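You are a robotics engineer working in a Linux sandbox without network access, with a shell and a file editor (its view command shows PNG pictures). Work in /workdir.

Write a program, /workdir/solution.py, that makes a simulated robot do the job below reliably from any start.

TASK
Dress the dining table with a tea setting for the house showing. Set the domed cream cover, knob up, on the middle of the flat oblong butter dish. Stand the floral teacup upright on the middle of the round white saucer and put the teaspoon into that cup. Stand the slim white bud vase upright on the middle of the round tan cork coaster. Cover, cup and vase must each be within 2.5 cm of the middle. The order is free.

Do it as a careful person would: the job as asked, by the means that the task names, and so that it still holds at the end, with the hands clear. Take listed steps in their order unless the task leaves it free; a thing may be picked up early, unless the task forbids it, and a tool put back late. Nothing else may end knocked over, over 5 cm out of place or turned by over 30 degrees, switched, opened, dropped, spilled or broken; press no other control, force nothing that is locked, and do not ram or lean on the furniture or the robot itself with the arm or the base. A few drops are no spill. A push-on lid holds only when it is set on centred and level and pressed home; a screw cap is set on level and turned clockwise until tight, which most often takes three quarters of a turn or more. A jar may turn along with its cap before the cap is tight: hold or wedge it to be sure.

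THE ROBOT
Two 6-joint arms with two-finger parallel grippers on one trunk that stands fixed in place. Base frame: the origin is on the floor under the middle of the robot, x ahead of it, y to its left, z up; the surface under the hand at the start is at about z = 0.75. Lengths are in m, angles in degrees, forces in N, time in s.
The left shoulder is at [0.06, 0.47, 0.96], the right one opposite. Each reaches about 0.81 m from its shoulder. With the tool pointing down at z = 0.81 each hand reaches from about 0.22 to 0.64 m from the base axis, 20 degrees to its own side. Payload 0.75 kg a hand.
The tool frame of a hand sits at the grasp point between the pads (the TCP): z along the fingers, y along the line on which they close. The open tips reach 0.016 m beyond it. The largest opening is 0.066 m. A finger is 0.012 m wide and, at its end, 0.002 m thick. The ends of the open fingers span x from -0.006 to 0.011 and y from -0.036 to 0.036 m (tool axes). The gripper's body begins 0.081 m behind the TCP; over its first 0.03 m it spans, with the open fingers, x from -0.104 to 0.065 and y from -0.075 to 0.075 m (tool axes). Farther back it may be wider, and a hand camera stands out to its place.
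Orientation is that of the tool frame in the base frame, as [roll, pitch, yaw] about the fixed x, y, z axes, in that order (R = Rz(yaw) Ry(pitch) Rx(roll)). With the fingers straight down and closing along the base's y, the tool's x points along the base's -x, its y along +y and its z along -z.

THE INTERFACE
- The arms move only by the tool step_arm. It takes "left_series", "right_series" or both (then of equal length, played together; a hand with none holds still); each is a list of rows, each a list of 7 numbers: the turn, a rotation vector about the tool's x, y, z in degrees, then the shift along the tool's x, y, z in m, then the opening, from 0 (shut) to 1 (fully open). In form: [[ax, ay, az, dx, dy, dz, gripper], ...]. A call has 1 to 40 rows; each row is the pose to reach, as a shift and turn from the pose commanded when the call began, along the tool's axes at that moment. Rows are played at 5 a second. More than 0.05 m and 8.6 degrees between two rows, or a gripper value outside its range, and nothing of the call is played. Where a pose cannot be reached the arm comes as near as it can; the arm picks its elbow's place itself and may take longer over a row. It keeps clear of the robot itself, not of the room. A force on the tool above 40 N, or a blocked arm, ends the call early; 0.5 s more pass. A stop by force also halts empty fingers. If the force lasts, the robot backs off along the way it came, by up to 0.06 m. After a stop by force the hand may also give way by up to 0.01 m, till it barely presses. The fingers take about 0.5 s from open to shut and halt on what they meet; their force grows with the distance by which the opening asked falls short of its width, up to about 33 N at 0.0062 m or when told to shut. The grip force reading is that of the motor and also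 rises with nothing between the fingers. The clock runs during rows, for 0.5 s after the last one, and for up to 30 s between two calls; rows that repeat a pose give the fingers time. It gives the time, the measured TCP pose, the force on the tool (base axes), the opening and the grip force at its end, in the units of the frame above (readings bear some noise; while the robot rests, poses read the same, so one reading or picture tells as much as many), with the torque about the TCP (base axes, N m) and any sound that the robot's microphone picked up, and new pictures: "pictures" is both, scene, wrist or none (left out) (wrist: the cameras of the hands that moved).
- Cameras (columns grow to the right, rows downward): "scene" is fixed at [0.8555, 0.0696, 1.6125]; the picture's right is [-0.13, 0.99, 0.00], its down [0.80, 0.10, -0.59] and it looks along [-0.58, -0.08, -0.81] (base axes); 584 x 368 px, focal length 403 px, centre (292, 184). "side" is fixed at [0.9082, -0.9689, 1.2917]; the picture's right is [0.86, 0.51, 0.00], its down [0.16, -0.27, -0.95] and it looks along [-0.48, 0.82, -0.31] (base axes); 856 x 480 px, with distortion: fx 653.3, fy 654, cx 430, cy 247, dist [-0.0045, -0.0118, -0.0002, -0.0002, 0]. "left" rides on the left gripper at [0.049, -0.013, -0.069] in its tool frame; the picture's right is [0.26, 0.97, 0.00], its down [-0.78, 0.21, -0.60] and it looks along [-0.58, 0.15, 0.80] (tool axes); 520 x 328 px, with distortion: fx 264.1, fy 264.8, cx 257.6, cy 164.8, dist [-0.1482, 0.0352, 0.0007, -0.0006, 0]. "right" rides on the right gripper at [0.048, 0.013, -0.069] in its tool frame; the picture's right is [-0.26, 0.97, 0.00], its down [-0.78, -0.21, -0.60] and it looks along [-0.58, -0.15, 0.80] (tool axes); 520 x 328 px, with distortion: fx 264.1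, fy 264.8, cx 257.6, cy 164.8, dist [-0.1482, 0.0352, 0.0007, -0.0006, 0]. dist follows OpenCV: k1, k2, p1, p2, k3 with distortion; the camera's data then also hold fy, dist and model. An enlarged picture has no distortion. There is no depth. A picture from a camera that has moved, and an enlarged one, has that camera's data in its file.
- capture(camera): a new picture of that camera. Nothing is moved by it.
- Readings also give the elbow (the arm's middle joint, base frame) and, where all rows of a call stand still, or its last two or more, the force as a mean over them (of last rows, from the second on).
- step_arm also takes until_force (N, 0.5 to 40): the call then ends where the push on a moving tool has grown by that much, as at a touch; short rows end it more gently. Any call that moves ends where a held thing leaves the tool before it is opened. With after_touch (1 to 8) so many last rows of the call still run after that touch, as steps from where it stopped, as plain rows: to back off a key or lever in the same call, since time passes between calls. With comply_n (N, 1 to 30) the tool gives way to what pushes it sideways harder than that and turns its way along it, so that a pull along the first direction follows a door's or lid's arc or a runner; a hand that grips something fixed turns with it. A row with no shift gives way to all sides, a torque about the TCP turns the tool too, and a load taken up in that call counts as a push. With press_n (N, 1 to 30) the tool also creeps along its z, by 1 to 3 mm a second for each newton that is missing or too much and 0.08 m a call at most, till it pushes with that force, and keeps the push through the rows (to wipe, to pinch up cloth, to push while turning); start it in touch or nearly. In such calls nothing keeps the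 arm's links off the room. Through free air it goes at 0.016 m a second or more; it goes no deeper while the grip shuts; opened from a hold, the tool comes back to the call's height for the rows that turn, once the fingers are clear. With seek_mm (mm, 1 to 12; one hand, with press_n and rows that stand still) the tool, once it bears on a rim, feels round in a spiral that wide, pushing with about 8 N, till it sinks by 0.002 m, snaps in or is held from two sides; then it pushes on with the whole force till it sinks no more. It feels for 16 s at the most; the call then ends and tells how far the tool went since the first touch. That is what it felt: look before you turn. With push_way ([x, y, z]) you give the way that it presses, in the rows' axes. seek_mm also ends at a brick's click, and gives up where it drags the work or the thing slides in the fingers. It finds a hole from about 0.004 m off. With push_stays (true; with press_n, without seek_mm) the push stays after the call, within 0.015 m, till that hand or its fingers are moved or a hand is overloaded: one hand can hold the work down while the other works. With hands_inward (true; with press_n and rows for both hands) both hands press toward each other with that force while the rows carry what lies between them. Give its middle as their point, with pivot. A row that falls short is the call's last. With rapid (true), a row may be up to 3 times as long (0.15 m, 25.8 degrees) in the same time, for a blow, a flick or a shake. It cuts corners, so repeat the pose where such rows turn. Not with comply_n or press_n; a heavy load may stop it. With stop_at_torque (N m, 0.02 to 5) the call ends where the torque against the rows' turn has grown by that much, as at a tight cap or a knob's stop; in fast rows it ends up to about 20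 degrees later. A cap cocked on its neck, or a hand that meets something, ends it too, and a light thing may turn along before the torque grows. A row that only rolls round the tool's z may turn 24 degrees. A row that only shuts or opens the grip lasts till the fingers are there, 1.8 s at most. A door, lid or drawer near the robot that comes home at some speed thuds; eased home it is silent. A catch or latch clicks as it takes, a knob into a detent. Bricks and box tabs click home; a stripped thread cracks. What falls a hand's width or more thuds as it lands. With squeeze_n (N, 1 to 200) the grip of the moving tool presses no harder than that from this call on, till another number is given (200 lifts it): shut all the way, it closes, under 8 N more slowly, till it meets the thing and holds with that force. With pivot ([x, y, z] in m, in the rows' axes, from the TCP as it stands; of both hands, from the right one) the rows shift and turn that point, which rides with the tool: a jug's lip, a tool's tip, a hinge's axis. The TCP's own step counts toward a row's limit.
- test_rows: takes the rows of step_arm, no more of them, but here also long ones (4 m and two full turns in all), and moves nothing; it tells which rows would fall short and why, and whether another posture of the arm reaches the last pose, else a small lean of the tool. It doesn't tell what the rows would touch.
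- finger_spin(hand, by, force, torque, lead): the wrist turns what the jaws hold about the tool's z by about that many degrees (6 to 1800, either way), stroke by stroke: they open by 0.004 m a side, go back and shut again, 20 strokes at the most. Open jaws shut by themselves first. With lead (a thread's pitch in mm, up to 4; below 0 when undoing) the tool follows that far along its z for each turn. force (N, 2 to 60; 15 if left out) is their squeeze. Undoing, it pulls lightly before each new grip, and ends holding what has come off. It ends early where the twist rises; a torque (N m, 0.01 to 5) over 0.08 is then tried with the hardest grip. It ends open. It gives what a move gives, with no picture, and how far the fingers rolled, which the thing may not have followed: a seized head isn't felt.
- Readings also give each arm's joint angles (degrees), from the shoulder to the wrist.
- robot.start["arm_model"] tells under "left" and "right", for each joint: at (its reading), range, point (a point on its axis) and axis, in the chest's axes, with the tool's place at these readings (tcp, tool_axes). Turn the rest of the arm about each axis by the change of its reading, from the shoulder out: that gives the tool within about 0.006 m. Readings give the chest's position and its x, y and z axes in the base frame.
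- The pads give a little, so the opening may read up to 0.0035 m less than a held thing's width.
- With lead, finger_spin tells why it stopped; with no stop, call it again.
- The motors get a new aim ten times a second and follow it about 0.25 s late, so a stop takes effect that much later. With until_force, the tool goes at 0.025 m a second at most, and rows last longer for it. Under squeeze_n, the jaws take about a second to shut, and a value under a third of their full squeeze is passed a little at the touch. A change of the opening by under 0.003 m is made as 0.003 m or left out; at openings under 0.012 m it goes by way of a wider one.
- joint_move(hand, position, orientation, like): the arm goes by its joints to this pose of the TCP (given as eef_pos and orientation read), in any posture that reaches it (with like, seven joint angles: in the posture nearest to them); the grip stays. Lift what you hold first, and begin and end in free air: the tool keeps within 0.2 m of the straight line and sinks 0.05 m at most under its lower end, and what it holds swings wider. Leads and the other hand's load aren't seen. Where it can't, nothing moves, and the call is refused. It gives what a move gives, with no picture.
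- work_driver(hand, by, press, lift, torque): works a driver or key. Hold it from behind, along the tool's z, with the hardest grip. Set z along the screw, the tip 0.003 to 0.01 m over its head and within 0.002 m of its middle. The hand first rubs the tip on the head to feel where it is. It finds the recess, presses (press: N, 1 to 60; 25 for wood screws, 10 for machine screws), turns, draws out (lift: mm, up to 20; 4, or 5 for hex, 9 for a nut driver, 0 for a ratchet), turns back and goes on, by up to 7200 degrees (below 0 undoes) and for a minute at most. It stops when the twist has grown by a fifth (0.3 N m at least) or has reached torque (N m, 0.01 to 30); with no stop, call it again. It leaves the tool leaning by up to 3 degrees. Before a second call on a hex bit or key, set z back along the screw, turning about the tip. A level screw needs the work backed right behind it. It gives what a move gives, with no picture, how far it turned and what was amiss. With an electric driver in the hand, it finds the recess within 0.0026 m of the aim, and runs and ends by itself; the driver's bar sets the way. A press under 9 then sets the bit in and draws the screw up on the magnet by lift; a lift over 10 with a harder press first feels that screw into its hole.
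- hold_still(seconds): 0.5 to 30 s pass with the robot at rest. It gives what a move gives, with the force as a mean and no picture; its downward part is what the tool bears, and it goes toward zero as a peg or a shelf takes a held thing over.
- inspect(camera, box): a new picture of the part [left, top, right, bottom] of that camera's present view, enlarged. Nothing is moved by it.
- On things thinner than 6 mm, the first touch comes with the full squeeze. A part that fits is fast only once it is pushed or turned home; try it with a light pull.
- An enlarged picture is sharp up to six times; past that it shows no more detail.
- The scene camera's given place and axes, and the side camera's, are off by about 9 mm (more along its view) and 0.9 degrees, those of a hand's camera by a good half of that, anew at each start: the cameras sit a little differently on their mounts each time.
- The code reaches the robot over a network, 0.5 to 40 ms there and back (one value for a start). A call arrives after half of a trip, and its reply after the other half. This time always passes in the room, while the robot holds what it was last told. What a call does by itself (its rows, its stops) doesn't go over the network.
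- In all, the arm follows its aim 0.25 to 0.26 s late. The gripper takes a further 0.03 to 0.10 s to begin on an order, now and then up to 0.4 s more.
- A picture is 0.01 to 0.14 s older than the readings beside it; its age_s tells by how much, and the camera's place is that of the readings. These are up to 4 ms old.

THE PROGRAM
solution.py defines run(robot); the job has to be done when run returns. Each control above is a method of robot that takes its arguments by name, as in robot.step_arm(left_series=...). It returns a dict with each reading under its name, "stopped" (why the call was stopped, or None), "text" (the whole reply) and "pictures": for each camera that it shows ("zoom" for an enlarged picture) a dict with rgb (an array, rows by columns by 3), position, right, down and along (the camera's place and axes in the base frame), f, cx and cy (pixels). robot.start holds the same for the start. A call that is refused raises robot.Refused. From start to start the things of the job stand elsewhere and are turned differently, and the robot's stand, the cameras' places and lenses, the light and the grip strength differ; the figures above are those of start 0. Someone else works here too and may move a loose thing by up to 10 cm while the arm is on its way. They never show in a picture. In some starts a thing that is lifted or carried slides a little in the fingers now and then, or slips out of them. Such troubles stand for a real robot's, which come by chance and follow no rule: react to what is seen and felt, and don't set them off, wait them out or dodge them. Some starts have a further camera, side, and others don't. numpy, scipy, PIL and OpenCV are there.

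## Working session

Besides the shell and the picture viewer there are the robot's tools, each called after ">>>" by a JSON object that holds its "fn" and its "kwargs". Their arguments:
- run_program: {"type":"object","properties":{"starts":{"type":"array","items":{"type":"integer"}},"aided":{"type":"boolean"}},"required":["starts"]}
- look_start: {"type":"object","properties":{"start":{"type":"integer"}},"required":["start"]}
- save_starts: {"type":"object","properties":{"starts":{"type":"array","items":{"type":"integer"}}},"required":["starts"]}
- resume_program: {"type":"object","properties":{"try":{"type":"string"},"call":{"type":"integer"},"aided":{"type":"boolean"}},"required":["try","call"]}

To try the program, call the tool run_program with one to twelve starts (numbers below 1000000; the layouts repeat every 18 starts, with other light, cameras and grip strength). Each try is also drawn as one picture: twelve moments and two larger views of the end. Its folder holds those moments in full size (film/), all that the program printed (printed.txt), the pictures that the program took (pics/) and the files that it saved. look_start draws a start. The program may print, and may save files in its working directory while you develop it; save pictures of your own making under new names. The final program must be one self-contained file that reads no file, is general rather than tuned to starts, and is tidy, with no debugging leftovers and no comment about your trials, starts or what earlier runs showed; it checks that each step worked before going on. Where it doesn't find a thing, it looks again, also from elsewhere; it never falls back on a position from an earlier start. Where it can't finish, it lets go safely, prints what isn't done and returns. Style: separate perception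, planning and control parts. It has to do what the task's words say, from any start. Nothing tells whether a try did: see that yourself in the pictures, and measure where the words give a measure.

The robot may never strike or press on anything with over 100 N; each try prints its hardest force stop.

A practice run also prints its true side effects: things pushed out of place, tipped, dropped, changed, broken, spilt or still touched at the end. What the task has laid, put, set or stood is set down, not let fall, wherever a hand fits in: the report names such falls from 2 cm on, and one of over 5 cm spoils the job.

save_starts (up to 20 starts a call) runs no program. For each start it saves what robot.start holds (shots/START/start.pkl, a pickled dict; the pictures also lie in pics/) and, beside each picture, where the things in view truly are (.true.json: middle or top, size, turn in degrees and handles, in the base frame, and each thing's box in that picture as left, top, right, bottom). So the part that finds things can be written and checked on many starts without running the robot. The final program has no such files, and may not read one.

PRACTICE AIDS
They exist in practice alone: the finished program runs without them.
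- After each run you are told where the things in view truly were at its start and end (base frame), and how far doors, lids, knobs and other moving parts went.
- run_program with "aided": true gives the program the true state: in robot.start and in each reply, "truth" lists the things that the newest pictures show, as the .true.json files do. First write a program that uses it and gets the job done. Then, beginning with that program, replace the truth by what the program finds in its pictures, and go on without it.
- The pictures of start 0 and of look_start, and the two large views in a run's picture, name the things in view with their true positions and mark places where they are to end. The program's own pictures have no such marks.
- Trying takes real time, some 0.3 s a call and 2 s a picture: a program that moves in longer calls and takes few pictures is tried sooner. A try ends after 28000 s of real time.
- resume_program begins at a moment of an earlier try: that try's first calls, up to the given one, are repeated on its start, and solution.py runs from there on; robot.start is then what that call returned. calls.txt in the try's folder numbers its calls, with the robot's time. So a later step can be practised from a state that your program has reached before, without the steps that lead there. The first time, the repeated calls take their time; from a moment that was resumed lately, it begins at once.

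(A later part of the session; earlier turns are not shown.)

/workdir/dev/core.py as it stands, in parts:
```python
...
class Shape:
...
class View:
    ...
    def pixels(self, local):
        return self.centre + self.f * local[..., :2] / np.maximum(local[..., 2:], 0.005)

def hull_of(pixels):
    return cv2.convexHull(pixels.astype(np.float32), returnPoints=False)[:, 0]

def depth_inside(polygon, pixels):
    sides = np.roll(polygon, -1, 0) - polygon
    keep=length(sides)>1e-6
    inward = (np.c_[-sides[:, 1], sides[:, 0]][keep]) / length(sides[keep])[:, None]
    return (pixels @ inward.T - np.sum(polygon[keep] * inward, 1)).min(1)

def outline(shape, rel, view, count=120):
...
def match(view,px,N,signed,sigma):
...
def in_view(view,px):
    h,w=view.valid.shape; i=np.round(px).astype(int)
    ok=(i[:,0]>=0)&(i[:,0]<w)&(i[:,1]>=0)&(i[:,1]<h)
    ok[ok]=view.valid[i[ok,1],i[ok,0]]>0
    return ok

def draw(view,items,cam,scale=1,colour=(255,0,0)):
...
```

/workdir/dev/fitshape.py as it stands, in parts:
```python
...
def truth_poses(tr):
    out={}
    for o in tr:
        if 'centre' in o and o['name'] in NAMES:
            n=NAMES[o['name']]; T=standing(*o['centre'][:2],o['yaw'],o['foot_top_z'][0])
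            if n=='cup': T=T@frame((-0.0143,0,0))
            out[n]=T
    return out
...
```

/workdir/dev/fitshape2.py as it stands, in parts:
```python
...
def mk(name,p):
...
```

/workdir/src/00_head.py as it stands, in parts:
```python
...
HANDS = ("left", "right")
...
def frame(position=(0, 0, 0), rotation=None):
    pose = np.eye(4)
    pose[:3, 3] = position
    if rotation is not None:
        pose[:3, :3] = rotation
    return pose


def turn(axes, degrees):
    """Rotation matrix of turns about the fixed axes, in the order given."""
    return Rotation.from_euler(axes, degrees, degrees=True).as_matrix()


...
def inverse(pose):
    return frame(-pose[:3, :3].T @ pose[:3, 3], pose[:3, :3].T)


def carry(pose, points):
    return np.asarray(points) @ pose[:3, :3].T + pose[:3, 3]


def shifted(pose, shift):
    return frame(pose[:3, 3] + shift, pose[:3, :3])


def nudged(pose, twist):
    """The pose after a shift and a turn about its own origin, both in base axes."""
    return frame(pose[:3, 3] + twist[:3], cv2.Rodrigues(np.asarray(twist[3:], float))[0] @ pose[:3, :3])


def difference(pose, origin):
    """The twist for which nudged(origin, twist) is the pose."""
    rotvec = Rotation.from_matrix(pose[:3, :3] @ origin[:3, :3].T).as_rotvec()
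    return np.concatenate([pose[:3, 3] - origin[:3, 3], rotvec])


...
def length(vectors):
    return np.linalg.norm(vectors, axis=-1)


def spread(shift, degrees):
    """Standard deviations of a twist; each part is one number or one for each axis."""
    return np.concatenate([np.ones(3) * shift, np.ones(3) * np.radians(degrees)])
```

View /tmp/b.png

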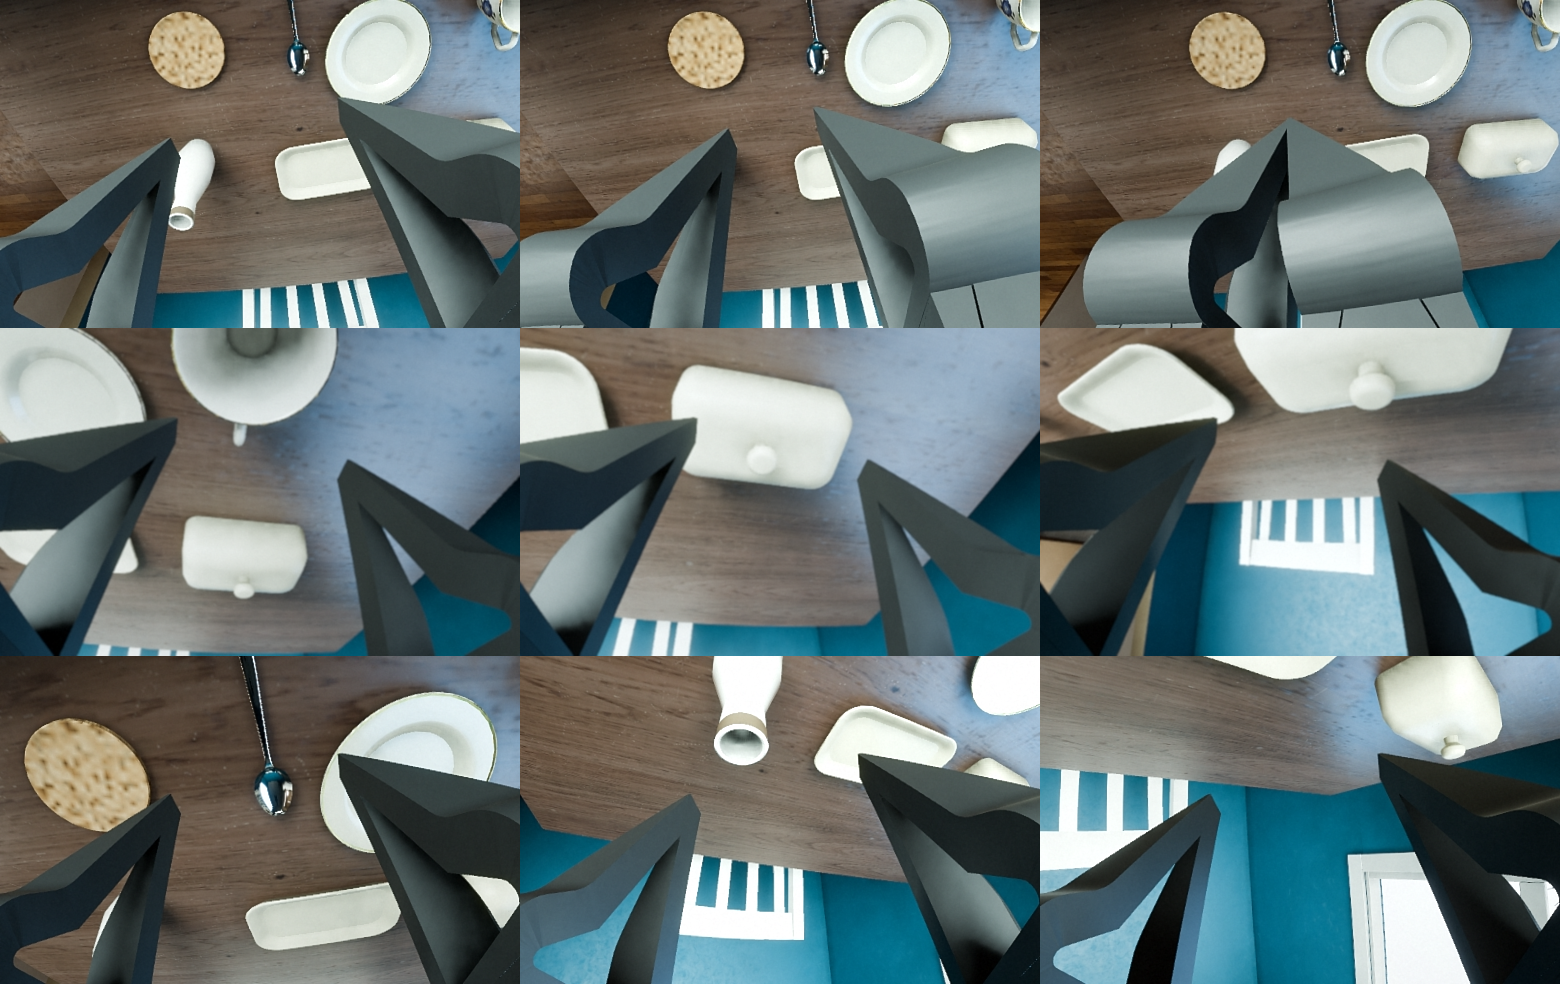

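```bash
cd /workdir; export OMP_NUM_THREADS=1; cat > dev/fitfinger.py <<'EOF'
import sys,pickle; sys.path.insert(0,'/workdir/dev')
from core import *
from PIL import Image
def hand_T(r,h): return frame(r[h+'_eef_pos'],turn('xyz',r[h+'_orientation']))
def finger(p,side,width):
    w,t,X0,X1,Y0,Y1,t1=p
    pts=[(3-w,0,16),(3+w,0,16),(3-w,t,16),(3+w,t1,16),(X0,0,-34),(X1,0,-34),(X0,Y0,-34),(X1,Y1,-34)]
    return Shape([(np.array(pts)+[0,width*500,0])*[1,side,1]],bright=False)
def orient(view,blur):
    gx=cv2.Sobel(view.image,cv2.CV_32F,1,0)/8; gy=cv2.Sobel(view.image,cv2.CV_32F,0,1)/8
    d=np.dstack([(gx*gx-gy*gy).sum(2),(2*gx*gy).sum(2)])/((gx*gx+gy*gy).sum(2)+3*2.0**2)[...,None]
    return cv2.GaussianBlur(d,(0,0),blur)
def samples(p,v,X,width):
    out=[]
    for side in(1,-1):
        P,N,_=outline(finger(p,side,width),inverse(X),v,100); k=P[:,2]>-0.028
        if width<0.02: k&=abs(P[:,1])>width/2+0.001
        out.append((P[k],N[k],np.full(k.sum(),side)))
    return [np.concatenate(a) for a in zip(*out)]
NOM={h:frame((0.048,-s*0.0127,-0.0698),Rotation.from_matrix(np.c_[(s*.256,.967,0),(-.776,s*.206,-.597),(-.577,s*.153,.802)]).as_matrix()) for h,s in(('left',1),('right',-1))}
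if __name__=='__main__':
    sets=[]
    for s in (0,18,36):
        z=pickle.load(open(f'/workdir/runs/003_start{s}/log.pkl','rb'))
        for h in HANDS: sets.append((s,h,[(View(d['pictures'][h]),d[h+'_gripper_width']) for d in z if h in d.get('pictures',{}) and d['tag'] in('open1','open0.75','open0.5','open0.25','L5','R7','L7','R10')]))
    for s in range(1,18):
        d=pickle.load(open(f'/workdir/shots/{s}/start.pkl','rb'))
        for h in HANDS: sets.append((s,h,[(View(d['pictures'][h]),0.066)]))
    p=np.array([4.5,1.5,-20,26,18,18,1.5]); p0=p.copy()
    X=[]
    grid=np.array(list(itertools.product(*[np.arange(-12,12.1,1.5)]*3)))/1000
    for s,h,vs in sets:
        v,w=vs[0]; P,N,_=samples(p,v,NOM[h],w); O=orient(v,1.5)
        px=v.pixels((P[None]-grid[:,None]-NOM[h][:3,3])@NOM[h][:3,:3]).astype(np.float32)
        r=cv2.remap(O,px,None,cv2.INTER_LINEAR); sc=(r[...,0]*(N[:,0]**2-N[:,1]**2)+r[...,1]*2*N[:,0]*N[:,1]).mean(1)
        X.append(shifted(NOM[h],grid[sc.argmax()]))
    for it,sigma in enumerate([5]*6+[3]*5+[1.5]*8):
        n=len(p)+6*len(sets); H=np.zeros((n,n)); b=np.zeros(n); res=[]
        for i,(s,h,vs) in enumerate(sets):
            o=len(p)+6*i
            for v,wd in vs:
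                P,N,S=samples(p,v,X[i],wd); px=v.pixels(carry(inverse(X[i]),P)); ok=in_view(v,px); P,N,S,px=P[ok],N[ok],S[ok],px[ok]
                d,w=match(v,px,N,np.zeros(len(P),bool),sigma); w=w/(1+(d/sigma)**2)
                J=np.zeros((len(P),n))
                for k in range(6):
                    e=np.zeros(6);e[k]=1e-5; J[:,o+k]=np.sum((v.pixels(carry(inverse(nudged(X[i],e)),P))-px)*N,1)/1e-5
                for side in(1,-1):
                    V=finger(p,side,wd).points; m=S==side
                    pairs=list(itertools.combinations(range(8),2)); A=V[[a for a,_ in pairs]];B=V[[c for _,c in pairs]]
                    t=np.clip(np.einsum('mkj,kj->mk',P[m][:,None]-A,B-A)/length(B-A)**2,0,1); j=length(A+t[...,None]*(B-A)-P[m][:,None]).argmin(1); t=t[np.arange(len(j)),j][:,None]
                    for k in range(len(p)):
                        V2=finger(p+0.01*np.eye(len(p))[k],side,wd).points; A2=V2[[a for a,_ in pairs]][j];B2=V2[[c for _,c in pairs]][j]
                        J[m,k]=np.sum((v.pixels(carry(inverse(X[i]),A2+t*(B2-A2)))-px[m])*N[m],1)/0.01
                H+=J.T@(J*w[:,None]); b+=J.T@(w*d)
            res.append(np.median(abs(d)))
            sp=spread(0.004,0.35); H[o:o+6,o:o+6]+=np.diag(sp**-2)*4; b[o:o+6]-=difference(X[i],NOM[h])/sp**2*4
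        H[:len(p),:len(p)]+=np.eye(len(p))*0.3; b[:len(p)]-=(p-p0)*0.3
        x=np.linalg.solve(H,b); p+=x[:len(p)]
        X=[nudged(X[i],x[len(p)+6*i:len(p)+6*i+6]) for i in range(len(X))]
    print(np.round(p,1),np.round(res,1))
    D=np.array([difference(x,NOM[h])*[1e3,1e3,1e3,57.3,57.3,57.3] for x,(s,h,_) in zip(X,sets)])
    print(np.round(D[:8],1)); 
    for k in(0,1): print(np.round(D[k::2].mean(0),1),np.round(D[k::2].std(0),1))
    pickle.dump((p,{(s,h):x for x,(s,h,_) in zip(X,sets)}),open('/workdir/dev/finger.pkl','wb'))
    W=Image.new('RGB',(600*3,368*2))
    for j,(i,k) in enumerate([(5,0),(5,2),(4,0),(0,3),(9,0),(12,0)]):
        v,wd=sets[i][2][k]; W.paste(Image.fromarray(draw(v,[(finger(p,sd,wd),np.eye(4)) for sd in(1,-1)],X[i],2)).crop((300,150,900,518)),(j%3*600,j//3*368))
    W.save('/tmp/a.png')
EOF
time python3 dev/fitfinger.py
```

```text
Traceback (most recent call last):
  File "/workdir/dev/fitfinger.py", line 43, in <module>
    d,w=match(v,px,N,np.zeros(len(P),bool),sigma); w=w/(1+(d/sigma)**2)
        ~~~~~^^^^^^^^^^^^^^^^^^^^^^^^^^^^^^^^^^^^
  File "/workdir/dev/core.py", line 83, in match
    s,g=profiles(view,px,N,int(3*sigma+2))
        ~~~~~~~~^^^^^^^^^^^^^^^^^^^^^^^^^^
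  File "/workdir/dev/core.py", line 78, in profiles
    prof=prof+cv2.remap(view.image,at,None,cv2.INTER_LINEAR,borderMode=cv2.BORDER_REPLICATE)/3
              ~~~~~~~~~^^^^^^^^^^^^^^^^^^^^^^^^^^^^^^^^^^^^^^^^^^^^^^^^^^^^^^^^^^^^^^^^^^^^^
cv2.error: OpenCV(4.12.0) /io/opencv/modules/imgproc/src/imgwarp.cpp:1703: error: (-215:Assertion failed) !_map1.empty() in function 'remap'


real	0m5.139s
user	0m3.607s
sys	0m1.094s
```

View /tmp/a.png

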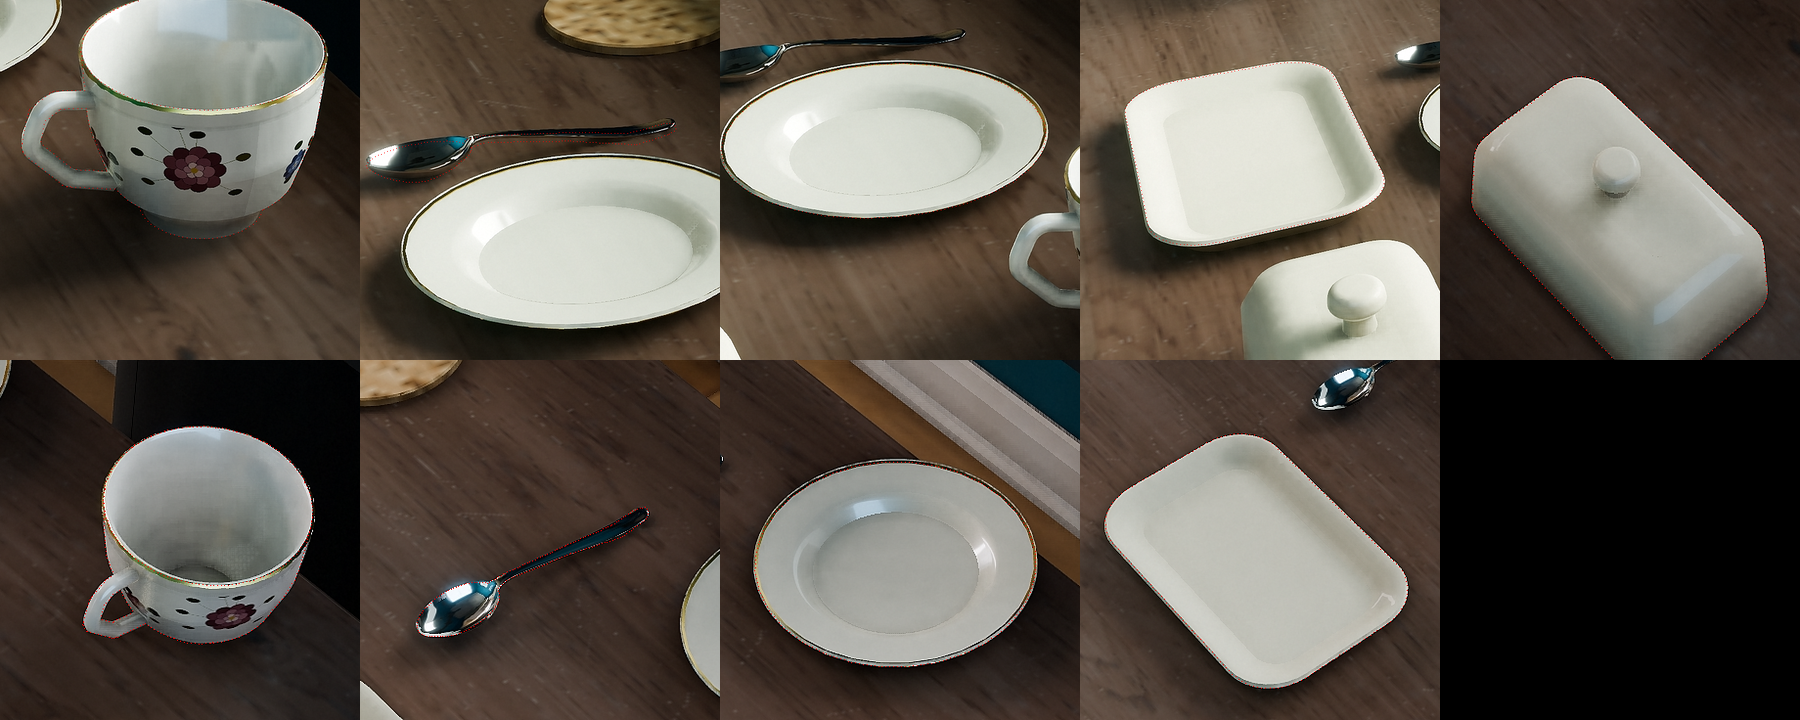

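```bash
cd /workdir; export OMP_NUM_THREADS=1; python3 - <<'EOF'
s=open('dev/fitfinger.py').read()
s=s.replace("X.append(shifted(NOM[h],grid[sc.argmax()]))","X.append(shifted(NOM[h],grid[sc.argmax()])); s<2 and print(s,h,grid[sc.argmax()],sc.max(),len(P))")
s=s.replace("        x=np.linalg.solve(H,b); p+=x[:len(p)]","        x=np.linalg.solve(H,b); p+=x[:len(p)]*(it>2); it<8 and print(np.round(x[:len(p)],1))")
s=s.replace("        H[:len(p),:len(p)]+=np.eye(len(p))*0.3;","        H[:len(p),:len(p)]+=np.eye(len(p))*(1e9 if it<3 else 30);")
s=s.replace("                d,w=match(","                if len(P)<3: continue\n                d,w=match(")
open('dev/fitfinger.py','w').write(s)
EOF
python3 dev/fitfinger.py
```

```text
0 left [-0.006  -0.0015 -0.0045] 0.2931912482292783 108
0 right [ 0.003  -0.0105 -0.0105] 0.30409863431279505 108
1 left [-0.003   0.0105  0.006 ] 0.26742250677859275 108
1 right [0.     0.     0.0105] 0.32461979394075535 108
[ 0.  0.  0. -0.  0. -0.  0.]
[ 0.  0.  0. -0.  0. -0.  0.]
[ 0. -0.  0. -0. -0. -0.  0.]
[ 0.   0.   5.  -1.8  0.  -0.8  0.5]
[ 0.   0.   2.7 -0.9  0.  -0.8  0.4]
[ 0.   0.   1.  -0.7  0.  -0.5 -0.2]
[ 0.1  0.   0.3 -0.4  0.  -0.3 -0. ]
[ 0.1  0.   0.1 -0.4  0.   0.1 -0.2]
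[  5.1   1.5 -11.3  19.7  18.   18.5   0.9] [0.5 0.6 0.3 0.7 0.5 0.4 0.5 0.7 0.3 0.8 0.5 0.3 0.4 0.9 0.9 0.6 0.2 1.
 0.3 0.7 0.4 0.9 0.3 0.3 0.2 0.9 0.2 0.3 0.2 0.3 0.4 0.6 0.6 0.7 0.2 0.2
 1.  0.9 0.8 0.5]
[[ -4.7   0.8  -4.5   1.1  -0.5   0.8]
 [  0.8 -10.7 -12.8   0.7   0.5  -1.6]
 [  1.7  -1.   -3.6   1.1   0.4  -1.3]
 [ -9.1  -4.1 -27.2   0.2  -0.   -0.2]
 [ -0.2   0.9  -2.7   0.9  -0.3   0.6]
 [  2.4  -0.8  -2.9  -0.9  -0.1  -0.6]
 [ -0.8   9.7  -3.4  -0.3   0.1   0.5]
 [  0.7  -1.7   5.    0.    0.1  -0.8]]
[ 0.6  0.9 -4.1  0.3 -0.   0.1] [3.4 4.6 7.1 0.4 0.2 0.4]
[-0.1  1.3 -6.2 -0.2 -0.  -0.2] [4.2 5.8 8.6 0.3 0.2 0.6]
```

View /tmp/a.png

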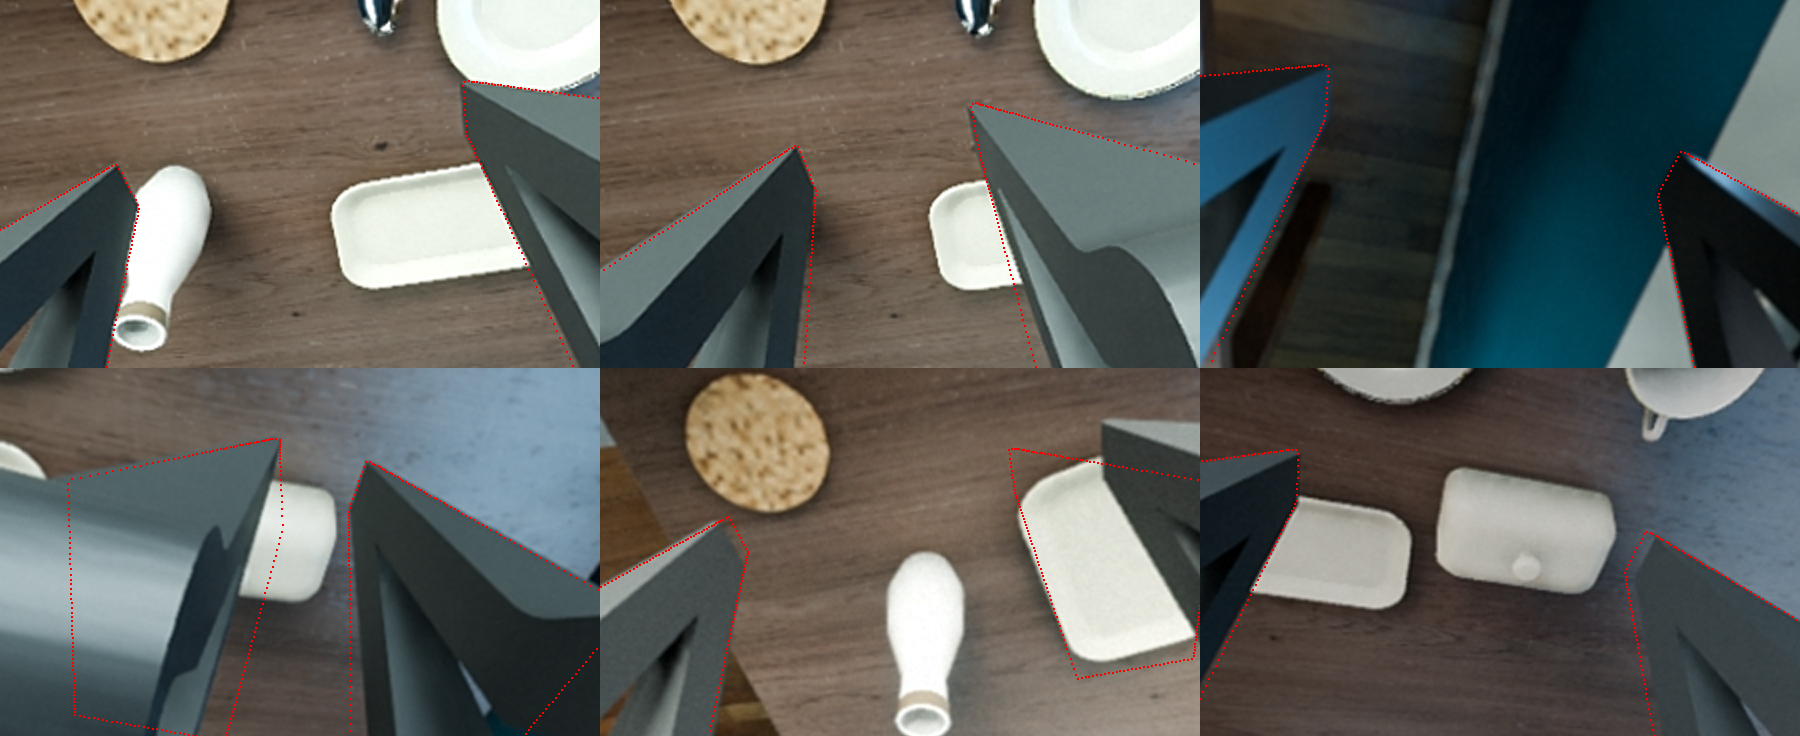

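```bash
cd /workdir; export OMP_NUM_THREADS=1; python3 - <<'EOF'
s=open('dev/fitfinger.py').read()
s=s.replace("w,t,X0,X1,Y0,Y1,t1=p","w,t,X0,X1,Yi,Y1,yt=p; Y0=Y1; t1=t")
s=s.replace("pts=[(3-w,0,16),(3+w,0,16),(3-w,t,16),(3+w,t1,16),(X0,0,-34),(X1,0,-34)","pts=[(3-w,yt,16),(3+w,yt,16),(3-w,yt+t,16),(3+w,yt+t1,16),(X0,Yi,-34),(X1,Yi,-34)")
s=s.replace("p=np.array([4.5,1.5,-20,26,18,18,1.5])","p=np.array([5,0.7,-17,22,5,20,0.])")
s=s.replace("    for s in range(1,18):","    for s in range(1,int(sys.argv[1])):")
s=s.replace("(1e9 if it<3 else 30); b[:len(p)]-=(p-p0)*0.3","(1e9 if it<3 else 5); b[:len(p)]-=(p-p0)*0.3")
s=s.replace("[(5,0),(5,2),(4,0),(0,3),(9,0),(12,0)]","[(5,0),(5,2),(4,0),(0,3),(1,0),(3,0)]").replace("[5]*6+[3]*5+[1.5]*8","[6]*8+[3]*6+[1.5]*8").replace("; it<8 and print(np.round(x[:len(p)],1))","")
open('dev/fitfinger.py','w').write(s)
EOF
python3 dev/fitfinger.py 1
```

```text
0 left [-0.0045 -0.0015 -0.0045] 0.5348775061237606 115
0 right [-0.0045 -0.0045  0.0075] 0.4866050969988154 115
[  4.9   2.3 -20.   18.    5.   23.8  -0. ] [0.2 0.2 0.1 0.2 0.2 0.1]
[[-5.2 -1.5 -4.9  0.1 -0.2  0.5]
 [-4.9 -4.7  5.5  0.2  0.1  0.2]
 [-0.5  1.8  4.8  0.2  0.2 -0.3]
 [-4.2 -4.2 -3.9 -0.  -0.1 -0.2]
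 [-0.3 -1.4 -3.2 -0.1 -0.1  0.2]
 [ 2.6  2.1 -3.   0.3 -0.1 -0. ]]
[-2.  -0.4 -1.1  0.1 -0.   0.1] [2.3 1.5 4.2 0.1 0.1 0.3]
[-2.2 -2.3 -0.5  0.2 -0.  -0. ] [3.4 3.1 4.2 0.1 0.1 0.1]
```

View /tmp/a.png

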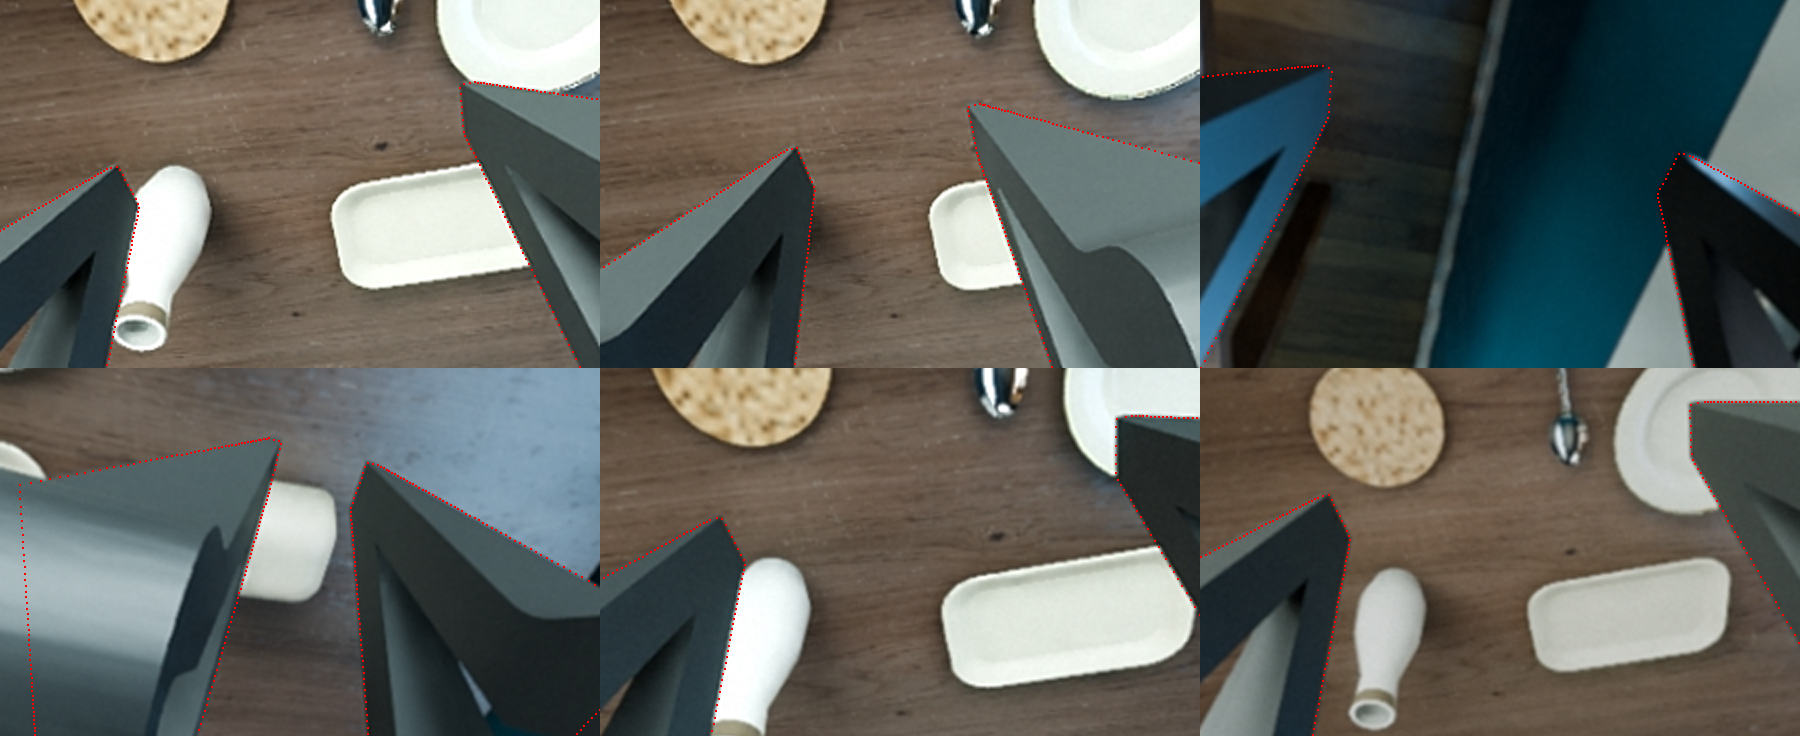

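```bash
cd /workdir; export OMP_NUM_THREADS=1; sed -i 's/p=np.array(\[5,0.7,-17,22,5,20,0.\])/p=np.array([4.9,2.3,-20,18,5,23.8,0.])/' dev/fitfinger.py; python3 dev/fitfinger.py 18 | cut -c1-200
cat > dev/handerr.py <<'EOF'
import sys,pickle; sys.path.insert(0,'/workdir/dev')
from core import *
from fitshape import truth_poses
from fitshape2 import mk
from fitfinger import finger,orient,hand_T
from PIL import Image
par,_,_=pickle.load(open('/workdir/dev/par1.pkl','rb')); fp,XX=pickle.load(open('/workdir/dev/finger.pkl','rb'))
shapes={k:mk(k,par[k]) for k in par}
poses=truth_poses(pickle.load(open('/workdir/runs/003_start0/log.pkl','rb'))[0]['truth'])
def samples(v,C,X,wd):
    out=[]
    for k in shapes:
        rel=inverse(C)@poses[k]
        if carry(rel,shapes[k].points)[:,2].min()<0.03: continue
        P,N,rim=outline(shapes[k],rel,v,100); px=v.pixels(carry(rel,P)); ok=in_view(v,px)
        for sd in(1,-1):
            F=finger(fp,sd,wd).points; F=np.vstack([F,F[4:]+(F[4:]-F[:4])*0.3]); q=v.pixels(carry(inverse(X),F)); ok&=depth_inside(q[hull_of(q)],px)<-4
        out.append((carry(poses[k],P[ok]),N[ok],(~rim&shapes[k].bright)[ok]))
    return [np.concatenate(a) for a in zip(*out)]
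out=[]
for s in (0,18,36):
    for d in pickle.load(open(f'/workdir/runs/003_start{s}/log.pkl','rb')):
        for h in HANDS:
            if h not in d.get('pictures',{}) or d['tag'].startswith('open'): continue
            v=View(d['pictures'][h]); X=XX[s,h]; R=hand_T(d,h); wd=d[h+'_gripper_width']
            P,N,sg=samples(v,R@X,X,wd)
            if len(P)<40: continue
            O=orient(v,3); g=np.radians(list(itertools.product(np.arange(-7,7.1,1),np.arange(-7,7.1,1),np.arange(-6,6.1,2))))
            Ts=[nudged(R,np.r_[0,0,0,a]) for a in g]
            px=np.array([v.pixels(carry(inverse(T@X),P)) for T in Ts],np.float32); r=cv2.remap(O,px,None,cv2.INTER_LINEAR)
            T=Ts[(r[...,0]*(N[:,0]**2-N[:,1]**2)+r[...,1]*2*N[:,0]*N[:,1]).mean(1).argmax()]
            for sigma in [6]*4+[3]*4+[1.5]*5:
                P,N,sg=samples(v,T@X,X,wd); px=v.pixels(carry(inverse(T@X),P)); e,w=match(v,px,N,sg,sigma); w=w/(1+(e/sigma)**2)
                J=np.array([np.sum((v.pixels(carry(inverse(nudged(T,1e-5*u)@X),P))-px)*N,1)/1e-5 for u in np.eye(6)]).T
                sp=spread(0.01,5); H=J.T@(J*w[:,None])+np.diag(sp**-2)*4; T=nudged(T,np.linalg.solve(H,J.T@(w*e)-difference(T,R)/sp**2*4))
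            D=difference(T,R); sd=np.sqrt(np.diag(np.linalg.inv(H)))*2
            out.append((s,h,d['tag'],R,T,np.array(d[h+'_joint angles']),H,np.median(abs(e))))
for o in sorted(out,key=lambda o:(o[0],o[1])):
    s,h,tag,R,T,q,H,e=o; D=difference(T,R)
    print(s,h[0],tag.ljust(6),'mm',np.round(D[:3]*1e3,1),'base deg',np.round(np.degrees(D[3:]),1),'tool',np.round(np.degrees(R[:3,:3].T@D[3:]),1),'e %.1f'%e,'sd %.1f'%(2e3*np.sqrt(np.diag(np.linalg.inv(H))[:3].max())))
pickle.dump(out,open('/workdir/dev/handerr.pkl','wb'))
EOF
python3 dev/handerr.py
```

```text
0 left [-0.006  -0.0015 -0.003 ] 0.6262962101749088 118
0 right [-0.0045 -0.0045  0.0045] 0.5995666109167246 117
1 left [-0.0045  0.0015  0.003 ] 0.686932816033727 118
1 right [ 0.003   0.003  -0.0015] 0.640751734924995 117
[  4.9   2.4 -20.   18.    5.   23.9  -0.1] [0.2 0.2 0.1 0.2 0.2 0.1 0.1 0.1 0.1 0.2 0.2 0.1 0.1 0.2 0.2 0.2 0.1 0.1
 0.2 0.1 0.2 0.2 0.2 0.1 0.1 0.2 0.2 0.2 0.1 0.1 0.2 0.1 0.1 0.1 0.2 0.2
 0.1 0.2 0.2 0.2]
[[-5.1 -1.4 -4.8  0.1 -0.3  0.5]
 [-4.8 -4.7  5.6  0.2 -0.   0.2]
 [-0.4  1.8  4.9  0.2  0.1 -0.3]
 [-4.1 -4.2 -3.7 -0.  -0.2 -0.2]
 [-0.2 -1.4 -3.1 -0.1 -0.2  0.2]
 [ 2.7  2.1 -2.8  0.4 -0.2 -0. ]
 [-5.1  1.4  4.1  0.1  0.1 -0.2]
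 [ 3.1  2.3 -2.2 -0.2  0.2  0.1]]
[-0.5  0.4  0.4 -0.   0.  -0.1] [3.7 3.4 5.4 0.2 0.2 0.2]
[-1.4  0.7 -1.2  0.  -0.1  0. ] [4.5 3.9 5.1 0.2 0.2 0.2]
0 l start  mm [3.  0.3 0.5] base deg [ 3.4 -3.2 -1.7] tool [-3.4 -3.2  1.6] e 0.1 sd 2.3
0 l L0     mm [ 2.7  0.5 -0.9] base deg [ 2.9 -3.6 -2.5] tool [-2.9 -3.6  2.4] e 0.2 sd 1.3
0 l L1     mm [ 2.5 -1.  -1. ] base deg [ 2.4 -3.2 -3.8] tool [-2.4 -3.2  3.9] e 0.2 sd 0.6
0 l L2     mm [ 2.6 -1.6 -0.2] base deg [ 2.7 -2.8 -3.8] tool [-3.8 -0.1  3.9] e 0.3 sd 0.5
0 l L3     mm [ 2.7 -1.7 -0.4] base deg [ 2.9 -2.9 -3.8] tool [-2.9  2.9  3.8] e 0.4 sd 0.3
0 l L4     mm [ 2.6 -1.8 -0.8] base deg [ 2.6 -3.2 -4. ] tool [ 0.5 -4.1  4.1] e 0.1 sd 0.7
0 l L5     mm [-0.  -1.6 -1.6] base deg [ 3.8 -2.8 -2.2] tool [-3.7 -2.8  2.2] e 0.3 sd 3.8
0 l L6     mm [-0.4 -5.8 -0.4] base deg [ 3.8 -1.9 -3.2] tool [-3.   0.3  4.3] e 0.3 sd 1.8
0 l L7     mm [ -3.3 -12.2  -2.9] base deg [ 3.1 -1.9 -4.7] tool [ 0.1 -0.1  5.9] e 0.5 sd 1.5
0 l L8     mm [-1.9 -9.9  0.3] base deg [ 3.5 -2.1 -2.9] tool [-1.9  0.9  4.5] e 0.2 sd 2.6
0 l L9     mm [ -6.4 -12.8  -3.6] base deg [ 2.9 -2.6 -4. ] tool [0.  0.1 5.6] e 0.2 sd 4.8
0 l L10    mm [ 0.9 -2.1  0.6] base deg [ 2.6 -3.2 -2.9] tool [-4.2 -0.5  2.7] e 0.5 sd 0.5
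0 l L11    mm [ 2.5 -1.1 -1.3] base deg [ 2.2 -3.2 -4. ] tool [-2.3 -3.2  3.9] e 0.3 sd 0.5
0 l L12    mm [ 3.   0.4 -0.8] base deg [ 2.9 -3.7 -2.6] tool [-2.9 -3.7  2.5] e 0.2 sd 1.2
0 r start  mm [-1.1  6.3  0. ] base deg [ 1.6 -2.1  8.3] tool [-1.6 -2.1 -8.3] e 0.3 sd 0.9
0 r gr0    mm [-1.3  6.8  0.3] base deg [ 1.2 -2.2  8.3] tool [-1.1 -2.2 -8.3] e 0.2 sd 1.0
0 r gr60   mm [-1.7  6.5  0.5] base deg [ 0.9 -2.3  8.4] tool [ 1.5 -2.  -8.4] e 0.4 sd 0.8
0 r gr-30  mm [-1.3  6.2  0.1] base deg [ 1.3 -2.4  8.3] tool [-2.3 -1.4 -8.3] e 0.3 sd 0.7
0 r R0     mm [-1.1  6.2  0.3] base deg [ 1.6 -2.2  8.3] tool [-1.6 -2.1 -8.3] e 0.3 sd 0.9
0 r R1     mm [-2.8  7.9  0.3] base deg [ 1.6 -2.2  8.6] tool [-1.6 -2.1 -8.6] e 0.4 sd 0.3
0 r R2     mm [-3.4  8.2  0.3] base deg [ 1.3 -2.3  8.6] tool [ 0.6 -2.5 -8.6] e 0.4 sd 0.5
0 r R3     mm [-2.7  7.8 -0.5] base deg [ 1.3 -2.4  8.7] tool [ 2.3 -1.4 -8.7] e 0.5 sd 0.7
0 r R4     mm [-2.7  8.3 -0.3] base deg [ 1.6 -2.3  8.5] tool [-2.8 -0.5 -8.5] e 0.4 sd 0.9
0 r R5     mm [-1.3  6.4  0.3] base deg [ 1.8 -1.9  8.3] tool [-1.6 -2.1 -8.2] e 0.3 sd 0.8
0 r R6     mm [-0.7  4.8 -0.1] base deg [ 0.3 -2.7  8. ] tool [-0.3 -2.6 -8.1] e 0.1 sd 0.9
0 r R7     mm [-0.6  4.7  2.3] base deg [-1.8 -4.   8. ] tool [ 0.8 -2.5 -8.7] e 0.3 sd 0.9
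0 r R8     mm [-1.7  5.9  4.9] base deg [-1.5 -4.3  7.3] tool [ 0.6 -2.  -8.3] e 0.3 sd 5.6
0 r R9     mm [-3.5  5.9  5.1] base deg [-2.  -4.9  7.1] tool [ 0.6 -2.  -8.6] e 0.2 sd 3.4
0 r R10    mm [-2.5  5.5  4.7] base deg [-2.7 -5.   6. ] tool [-0.4 -1.7 -8.1] e 0.2 sd 5.7
0 r R11    mm [-5.5  9.   0.6] base deg [ 0.3 -3.7  8.1] tool [ 1.1 -2.7 -8.5] e 0.6 sd 0.5
0 r R12    mm [-1.5  6.2  0.2] base deg [ 1.7 -2.1  8.3] tool [-1.6 -2.2 -8.3] e 0.3 sd 0.8
18 l L0     mm [ 3.5  1.  -0.7] base deg [ 2.8 -3.5 -2.6] tool [-2.8 -3.6  2.5] e 0.2 sd 1.1
18 l L1     mm [ 2.9 -1.6 -0.6] base deg [ 2.5 -3.  -4. ] tool [-2.5 -3.1  3.9] e 0.2 sd 0.5
18 l L2     mm [ 2.9 -1.5 -0.1] base deg [ 2.7 -2.8 -4. ] tool [-3.9 -0.2  3.9] e 0.3 sd 0.3
18 l L3     mm [ 2.6 -1.9 -0.5] base deg [ 3.  -3.  -3.8] tool [-3.1  3.   3.8] e 0.4 sd 0.3
18 l L4     mm [ 2.3 -0.4 -0.3] base deg [ 1.7 -3.3 -3.9] tool [ 1.2 -3.5  3.9] e 0.2 sd 1.1
18 l L5     mm [ 0.8 -1.7 -1.2] base deg [ 3.8 -2.4 -2.4] tool [-3.8 -2.4  2.3] e 0.2 sd 3.5
18 l L6     mm [ 0.7 -5.4  0.1] base deg [ 3.7 -1.5 -3.4] tool [-2.7  0.5  4.5] e 0.3 sd 1.5
18 l L7     mm [ -3.8 -12.6  -2. ] base deg [ 3.3 -1.9 -4.6] tool [-0.2 -0.1  6. ] e 0.3 sd 1.1
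18 l L8     mm [-1.8 -8.4 -0. ] base deg [ 3.3 -2.2 -3.5] tool [-1.7  0.7  5. ] e 0.1 sd 2.2
18 l L9     mm [ -9.1 -12.3  -0.9] base deg [ 3.4 -2.6 -3.4] tool [-0.7  0.5  5.4] e 0.3 sd 2.2
18 l L10    mm [ 0.2 -2.2 -0.2] base deg [ 2.8 -3.5 -3. ] tool [-4.6 -0.6  2.8] e 0.6 sd 0.4
18 l L11    mm [ 2.5 -1.9 -0.1] base deg [ 2.5 -2.9 -4.1] tool [-2.6 -3.   3.9] e 0.2 sd 0.3
18 l L12    mm [ 3.5  0.6 -0.7] base deg [ 2.7 -3.5 -2.7] tool [-2.8 -3.6  2.4] e 0.2 sd 1.0
18 r start  mm [-4.2  6.1 -1.9] base deg [ 2.1 -2.3  8.3] tool [-2.1 -2.4 -8.3] e 0.4 sd 1.0
18 r gr0    mm [-1.1  7.1  0.7] base deg [ 1.3 -2.1  8.3] tool [-1.3 -2.1 -8.3] e 0.3 sd 1.0
18 r gr60   mm [-1.5  6.4  0.4] base deg [ 1.1 -2.3  8.4] tool [ 1.4 -2.1 -8.4] e 0.4 sd 0.8
18 r gr-30  mm [-1.   6.3  0.4] base deg [ 1.5 -2.4  8.3] tool [-2.5 -1.3 -8.3] e 0.3 sd 0.8
18 r R0     mm [-1.5  6.8  0.3] base deg [ 1.8 -2.2  8.2] tool [-1.8 -2.1 -8.3] e 0.4 sd 0.9
18 r R1     mm [-3.   8.1  0.4] base deg [ 1.7 -2.1  8.6] tool [-1.7 -2.  -8.6] e 0.4 sd 0.3
18 r R2     mm [-3.5  8.2  0.1] base deg [ 1.5 -2.   8.5] tool [ 0.3 -2.5 -8.5] e 0.5 sd 0.5
18 r R3     mm [-2.2  7.3  0.1] base deg [ 1.2 -2.   8.7] tool [ 1.9 -1.2 -8.8] e 0.6 sd 0.8
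18 r R4     mm [-3.2  7.8 -0.7] base deg [ 1.9 -2.7  8.6] tool [-3.2 -0.5 -8.6] e 0.6 sd 0.9
18 r R5     mm [-1.1  6.1  0.5] base deg [ 2.  -1.9  8.3] tool [-1.9 -2.1 -8.3] e 0.4 sd 0.8
18 r R6     mm [-0.9  4.8  0.5] base deg [ 0.5 -2.8  8.1] tool [-0.5 -2.7 -8.1] e 0.2 sd 1.0
18 r R7     mm [-0.8  4.5  2.5] base deg [-1.6 -3.8  8.1] tool [ 0.5 -2.5 -8.7] e 0.3 sd 1.0
18 r R8     mm [-2.8  6.   4.6] base deg [-1.4 -4.4  7.3] tool [ 0.6 -2.1 -8.4] e 0.2 sd 5.8
18 r R9     mm [-3.4  5.6  5.6] base deg [-1.8 -4.7  7.2] tool [ 0.4 -2.  -8.5] e 0.3 sd 3.8
18 r R10    mm [-2.4  2.3 11.1] base deg [-3.4 -5.1  6.4] tool [-0.3 -1.1 -8.8] e 0.4 sd 5.5
18 r R11    mm [-3.9  8.5  2.6] base deg [ 0.5 -2.9  8.3] tool [ 0.4 -2.2 -8.5] e 0.4 sd 0.6
18 r R12    mm [-1.3  6.3  0.4] base deg [ 1.9 -2.   8.3] tool [-1.8 -2.1 -8.3] e 0.4 sd 0.8
36 l L0     mm [ 3.1  1.  -1.1] base deg [ 2.7 -3.6 -2.7] tool [-2.7 -3.7  2.6] e 0.2 sd 1.2
36 l L1     mm [ 2.6 -0.9 -0.6] base deg [ 2.1 -3.1 -4. ] tool [-2.1 -3.2  3.9] e 0.3 sd 0.5
36 l L2     mm [ 3.  -1.9  0. ] base deg [ 2.7 -2.7 -4. ] tool [-3.9 -0.2  4. ] e 0.3 sd 0.4
36 l L3     mm [ 2.9 -1.8 -0.2] base deg [ 2.9 -2.9 -3.9] tool [-2.9  2.9  3.9] e 0.4 sd 0.3
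36 l L4     mm [ 2.  -0.3 -0.2] base deg [ 1.4 -3.4 -4.1] tool [ 1.5 -3.5  4. ] e 0.2 sd 1.3
36 l L5     mm [ 0.2 -1.1 -1.2] base deg [ 3.5 -2.7 -2.4] tool [-3.5 -2.8  2.4] e 0.3 sd 3.8
36 l L6     mm [ 1.2 -4.9  0.3] base deg [ 3.6 -1.3 -3.5] tool [-2.5  0.6  4.5] e 0.3 sd 1.7
36 l L7     mm [ -4.2 -12.4  -1.7] base deg [ 3.3 -1.7 -4.6] tool [-0.1  0.1  5.9] e 0.4 sd 1.3
36 l L8     mm [-1.2 -8.2  0.1] base deg [ 3.2 -2.  -3.8] tool [-1.4  0.7  5.1] e 0.2 sd 2.7
36 l L9     mm [ -9.1 -12.2  -1.3] base deg [ 3.3 -2.6 -3.7] tool [-0.5  0.5  5.5] e 0.3 sd 2.6
36 l L10    mm [ 1.  -2.   1.1] base deg [ 2.6 -3.1 -3.1] tool [-4.2 -0.4  2.9] e 0.5 sd 0.4
36 l L11    mm [ 2.8 -0.8 -1. ] base deg [ 2.  -3.1 -4.1] tool [-2.1 -3.2  3.9] e 0.3 sd 0.4
36 l L12    mm [ 2.6  1.2 -1. ] base deg [ 2.6 -3.7 -2.8] tool [-2.6 -3.8  2.6] e 0.2 sd 1.0
36 r start  mm [-1.5  7.  -0.3] base deg [ 1.4 -2.2  8.1] tool [-1.3 -2.2 -8.1] e 0.3 sd 1.0
36 r gr0    mm [-1.7  7.   0.2] base deg [ 1.1 -2.3  8.3] tool [-1.1 -2.3 -8.3] e 0.2 sd 0.9
36 r gr60   mm [-1.2  6.3  0. ] base deg [ 1.  -2.4  8.4] tool [ 1.6 -2.1 -8.4] e 0.3 sd 1.1
36 r gr-30  mm [-1.   6.6  0. ] base deg [ 1.2 -2.4  8.2] tool [-2.2 -1.5 -8.2] e 0.3 sd 0.8
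36 r R0     mm [-1.1  6.9 -0. ] base deg [ 1.4 -2.2  8. ] tool [-1.5 -2.1 -8. ] e 0.3 sd 0.9
36 r R1     mm [-2.8  7.8  0. ] base deg [ 1.4 -2.2  8.4] tool [-1.5 -2.1 -8.4] e 0.3 sd 0.3
36 r R2     mm [-3.4  7.6  0.5] base deg [ 1.4 -2.2  8.4] tool [ 0.5 -2.6 -8.4] e 0.4 sd 0.6
36 r R3     mm [-2.7  7.7 -0.4] base deg [ 1.5 -2.5  8.5] tool [ 2.4 -1.5 -8.5] e 0.4 sd 0.7
36 r R4     mm [-3.4  8.1  0.1] base deg [ 1.6 -2.3  8.5] tool [-2.7 -0.5 -8.5] e 0.4 sd 0.8
36 r R5     mm [-1.3  6.6 -0.1] base deg [ 1.5 -2.   8.2] tool [-1.4 -2.1 -8.2] e 0.3 sd 0.8
36 r R6     mm [-0.6  4.6  0. ] base deg [ 0.2 -2.8  7.9] tool [-0.2 -2.7 -8. ] e 0.2 sd 1.0
36 r R7     mm [-0.8  4.7  1.9] base deg [-1.8 -4.2  7.9] tool [ 1.  -2.7 -8.7] e 0.3 sd 1.0
36 r R8     mm [4.5 7.1 7.4] base deg [-1.7 -3.   7.3] tool [-0.  -0.9 -8. ] e 0.3 sd 3.5
36 r R9     mm [-1.   6.3  5.6] base deg [-2.1 -4.4  7.1] tool [ 0.4 -1.6 -8.4] e 0.3 sd 2.7
36 r R10    mm [-2.5  4.2  7.9] base deg [-3.1 -5.9  6.4] tool [ 0.  -2.  -9.1] e 0.5 sd 3.7
36 r R11    mm [-5.3  8.8  0.9] base deg [ 0.4 -3.7  8. ] tool [ 1.2 -2.7 -8.3] e 0.5 sd 0.5
36 r R12    mm [-1.4  6.8  0.1] base deg [ 1.5 -2.1  8.2] tool [-1.4 -2.2 -8.1] e 0.3 sd 0.8
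```

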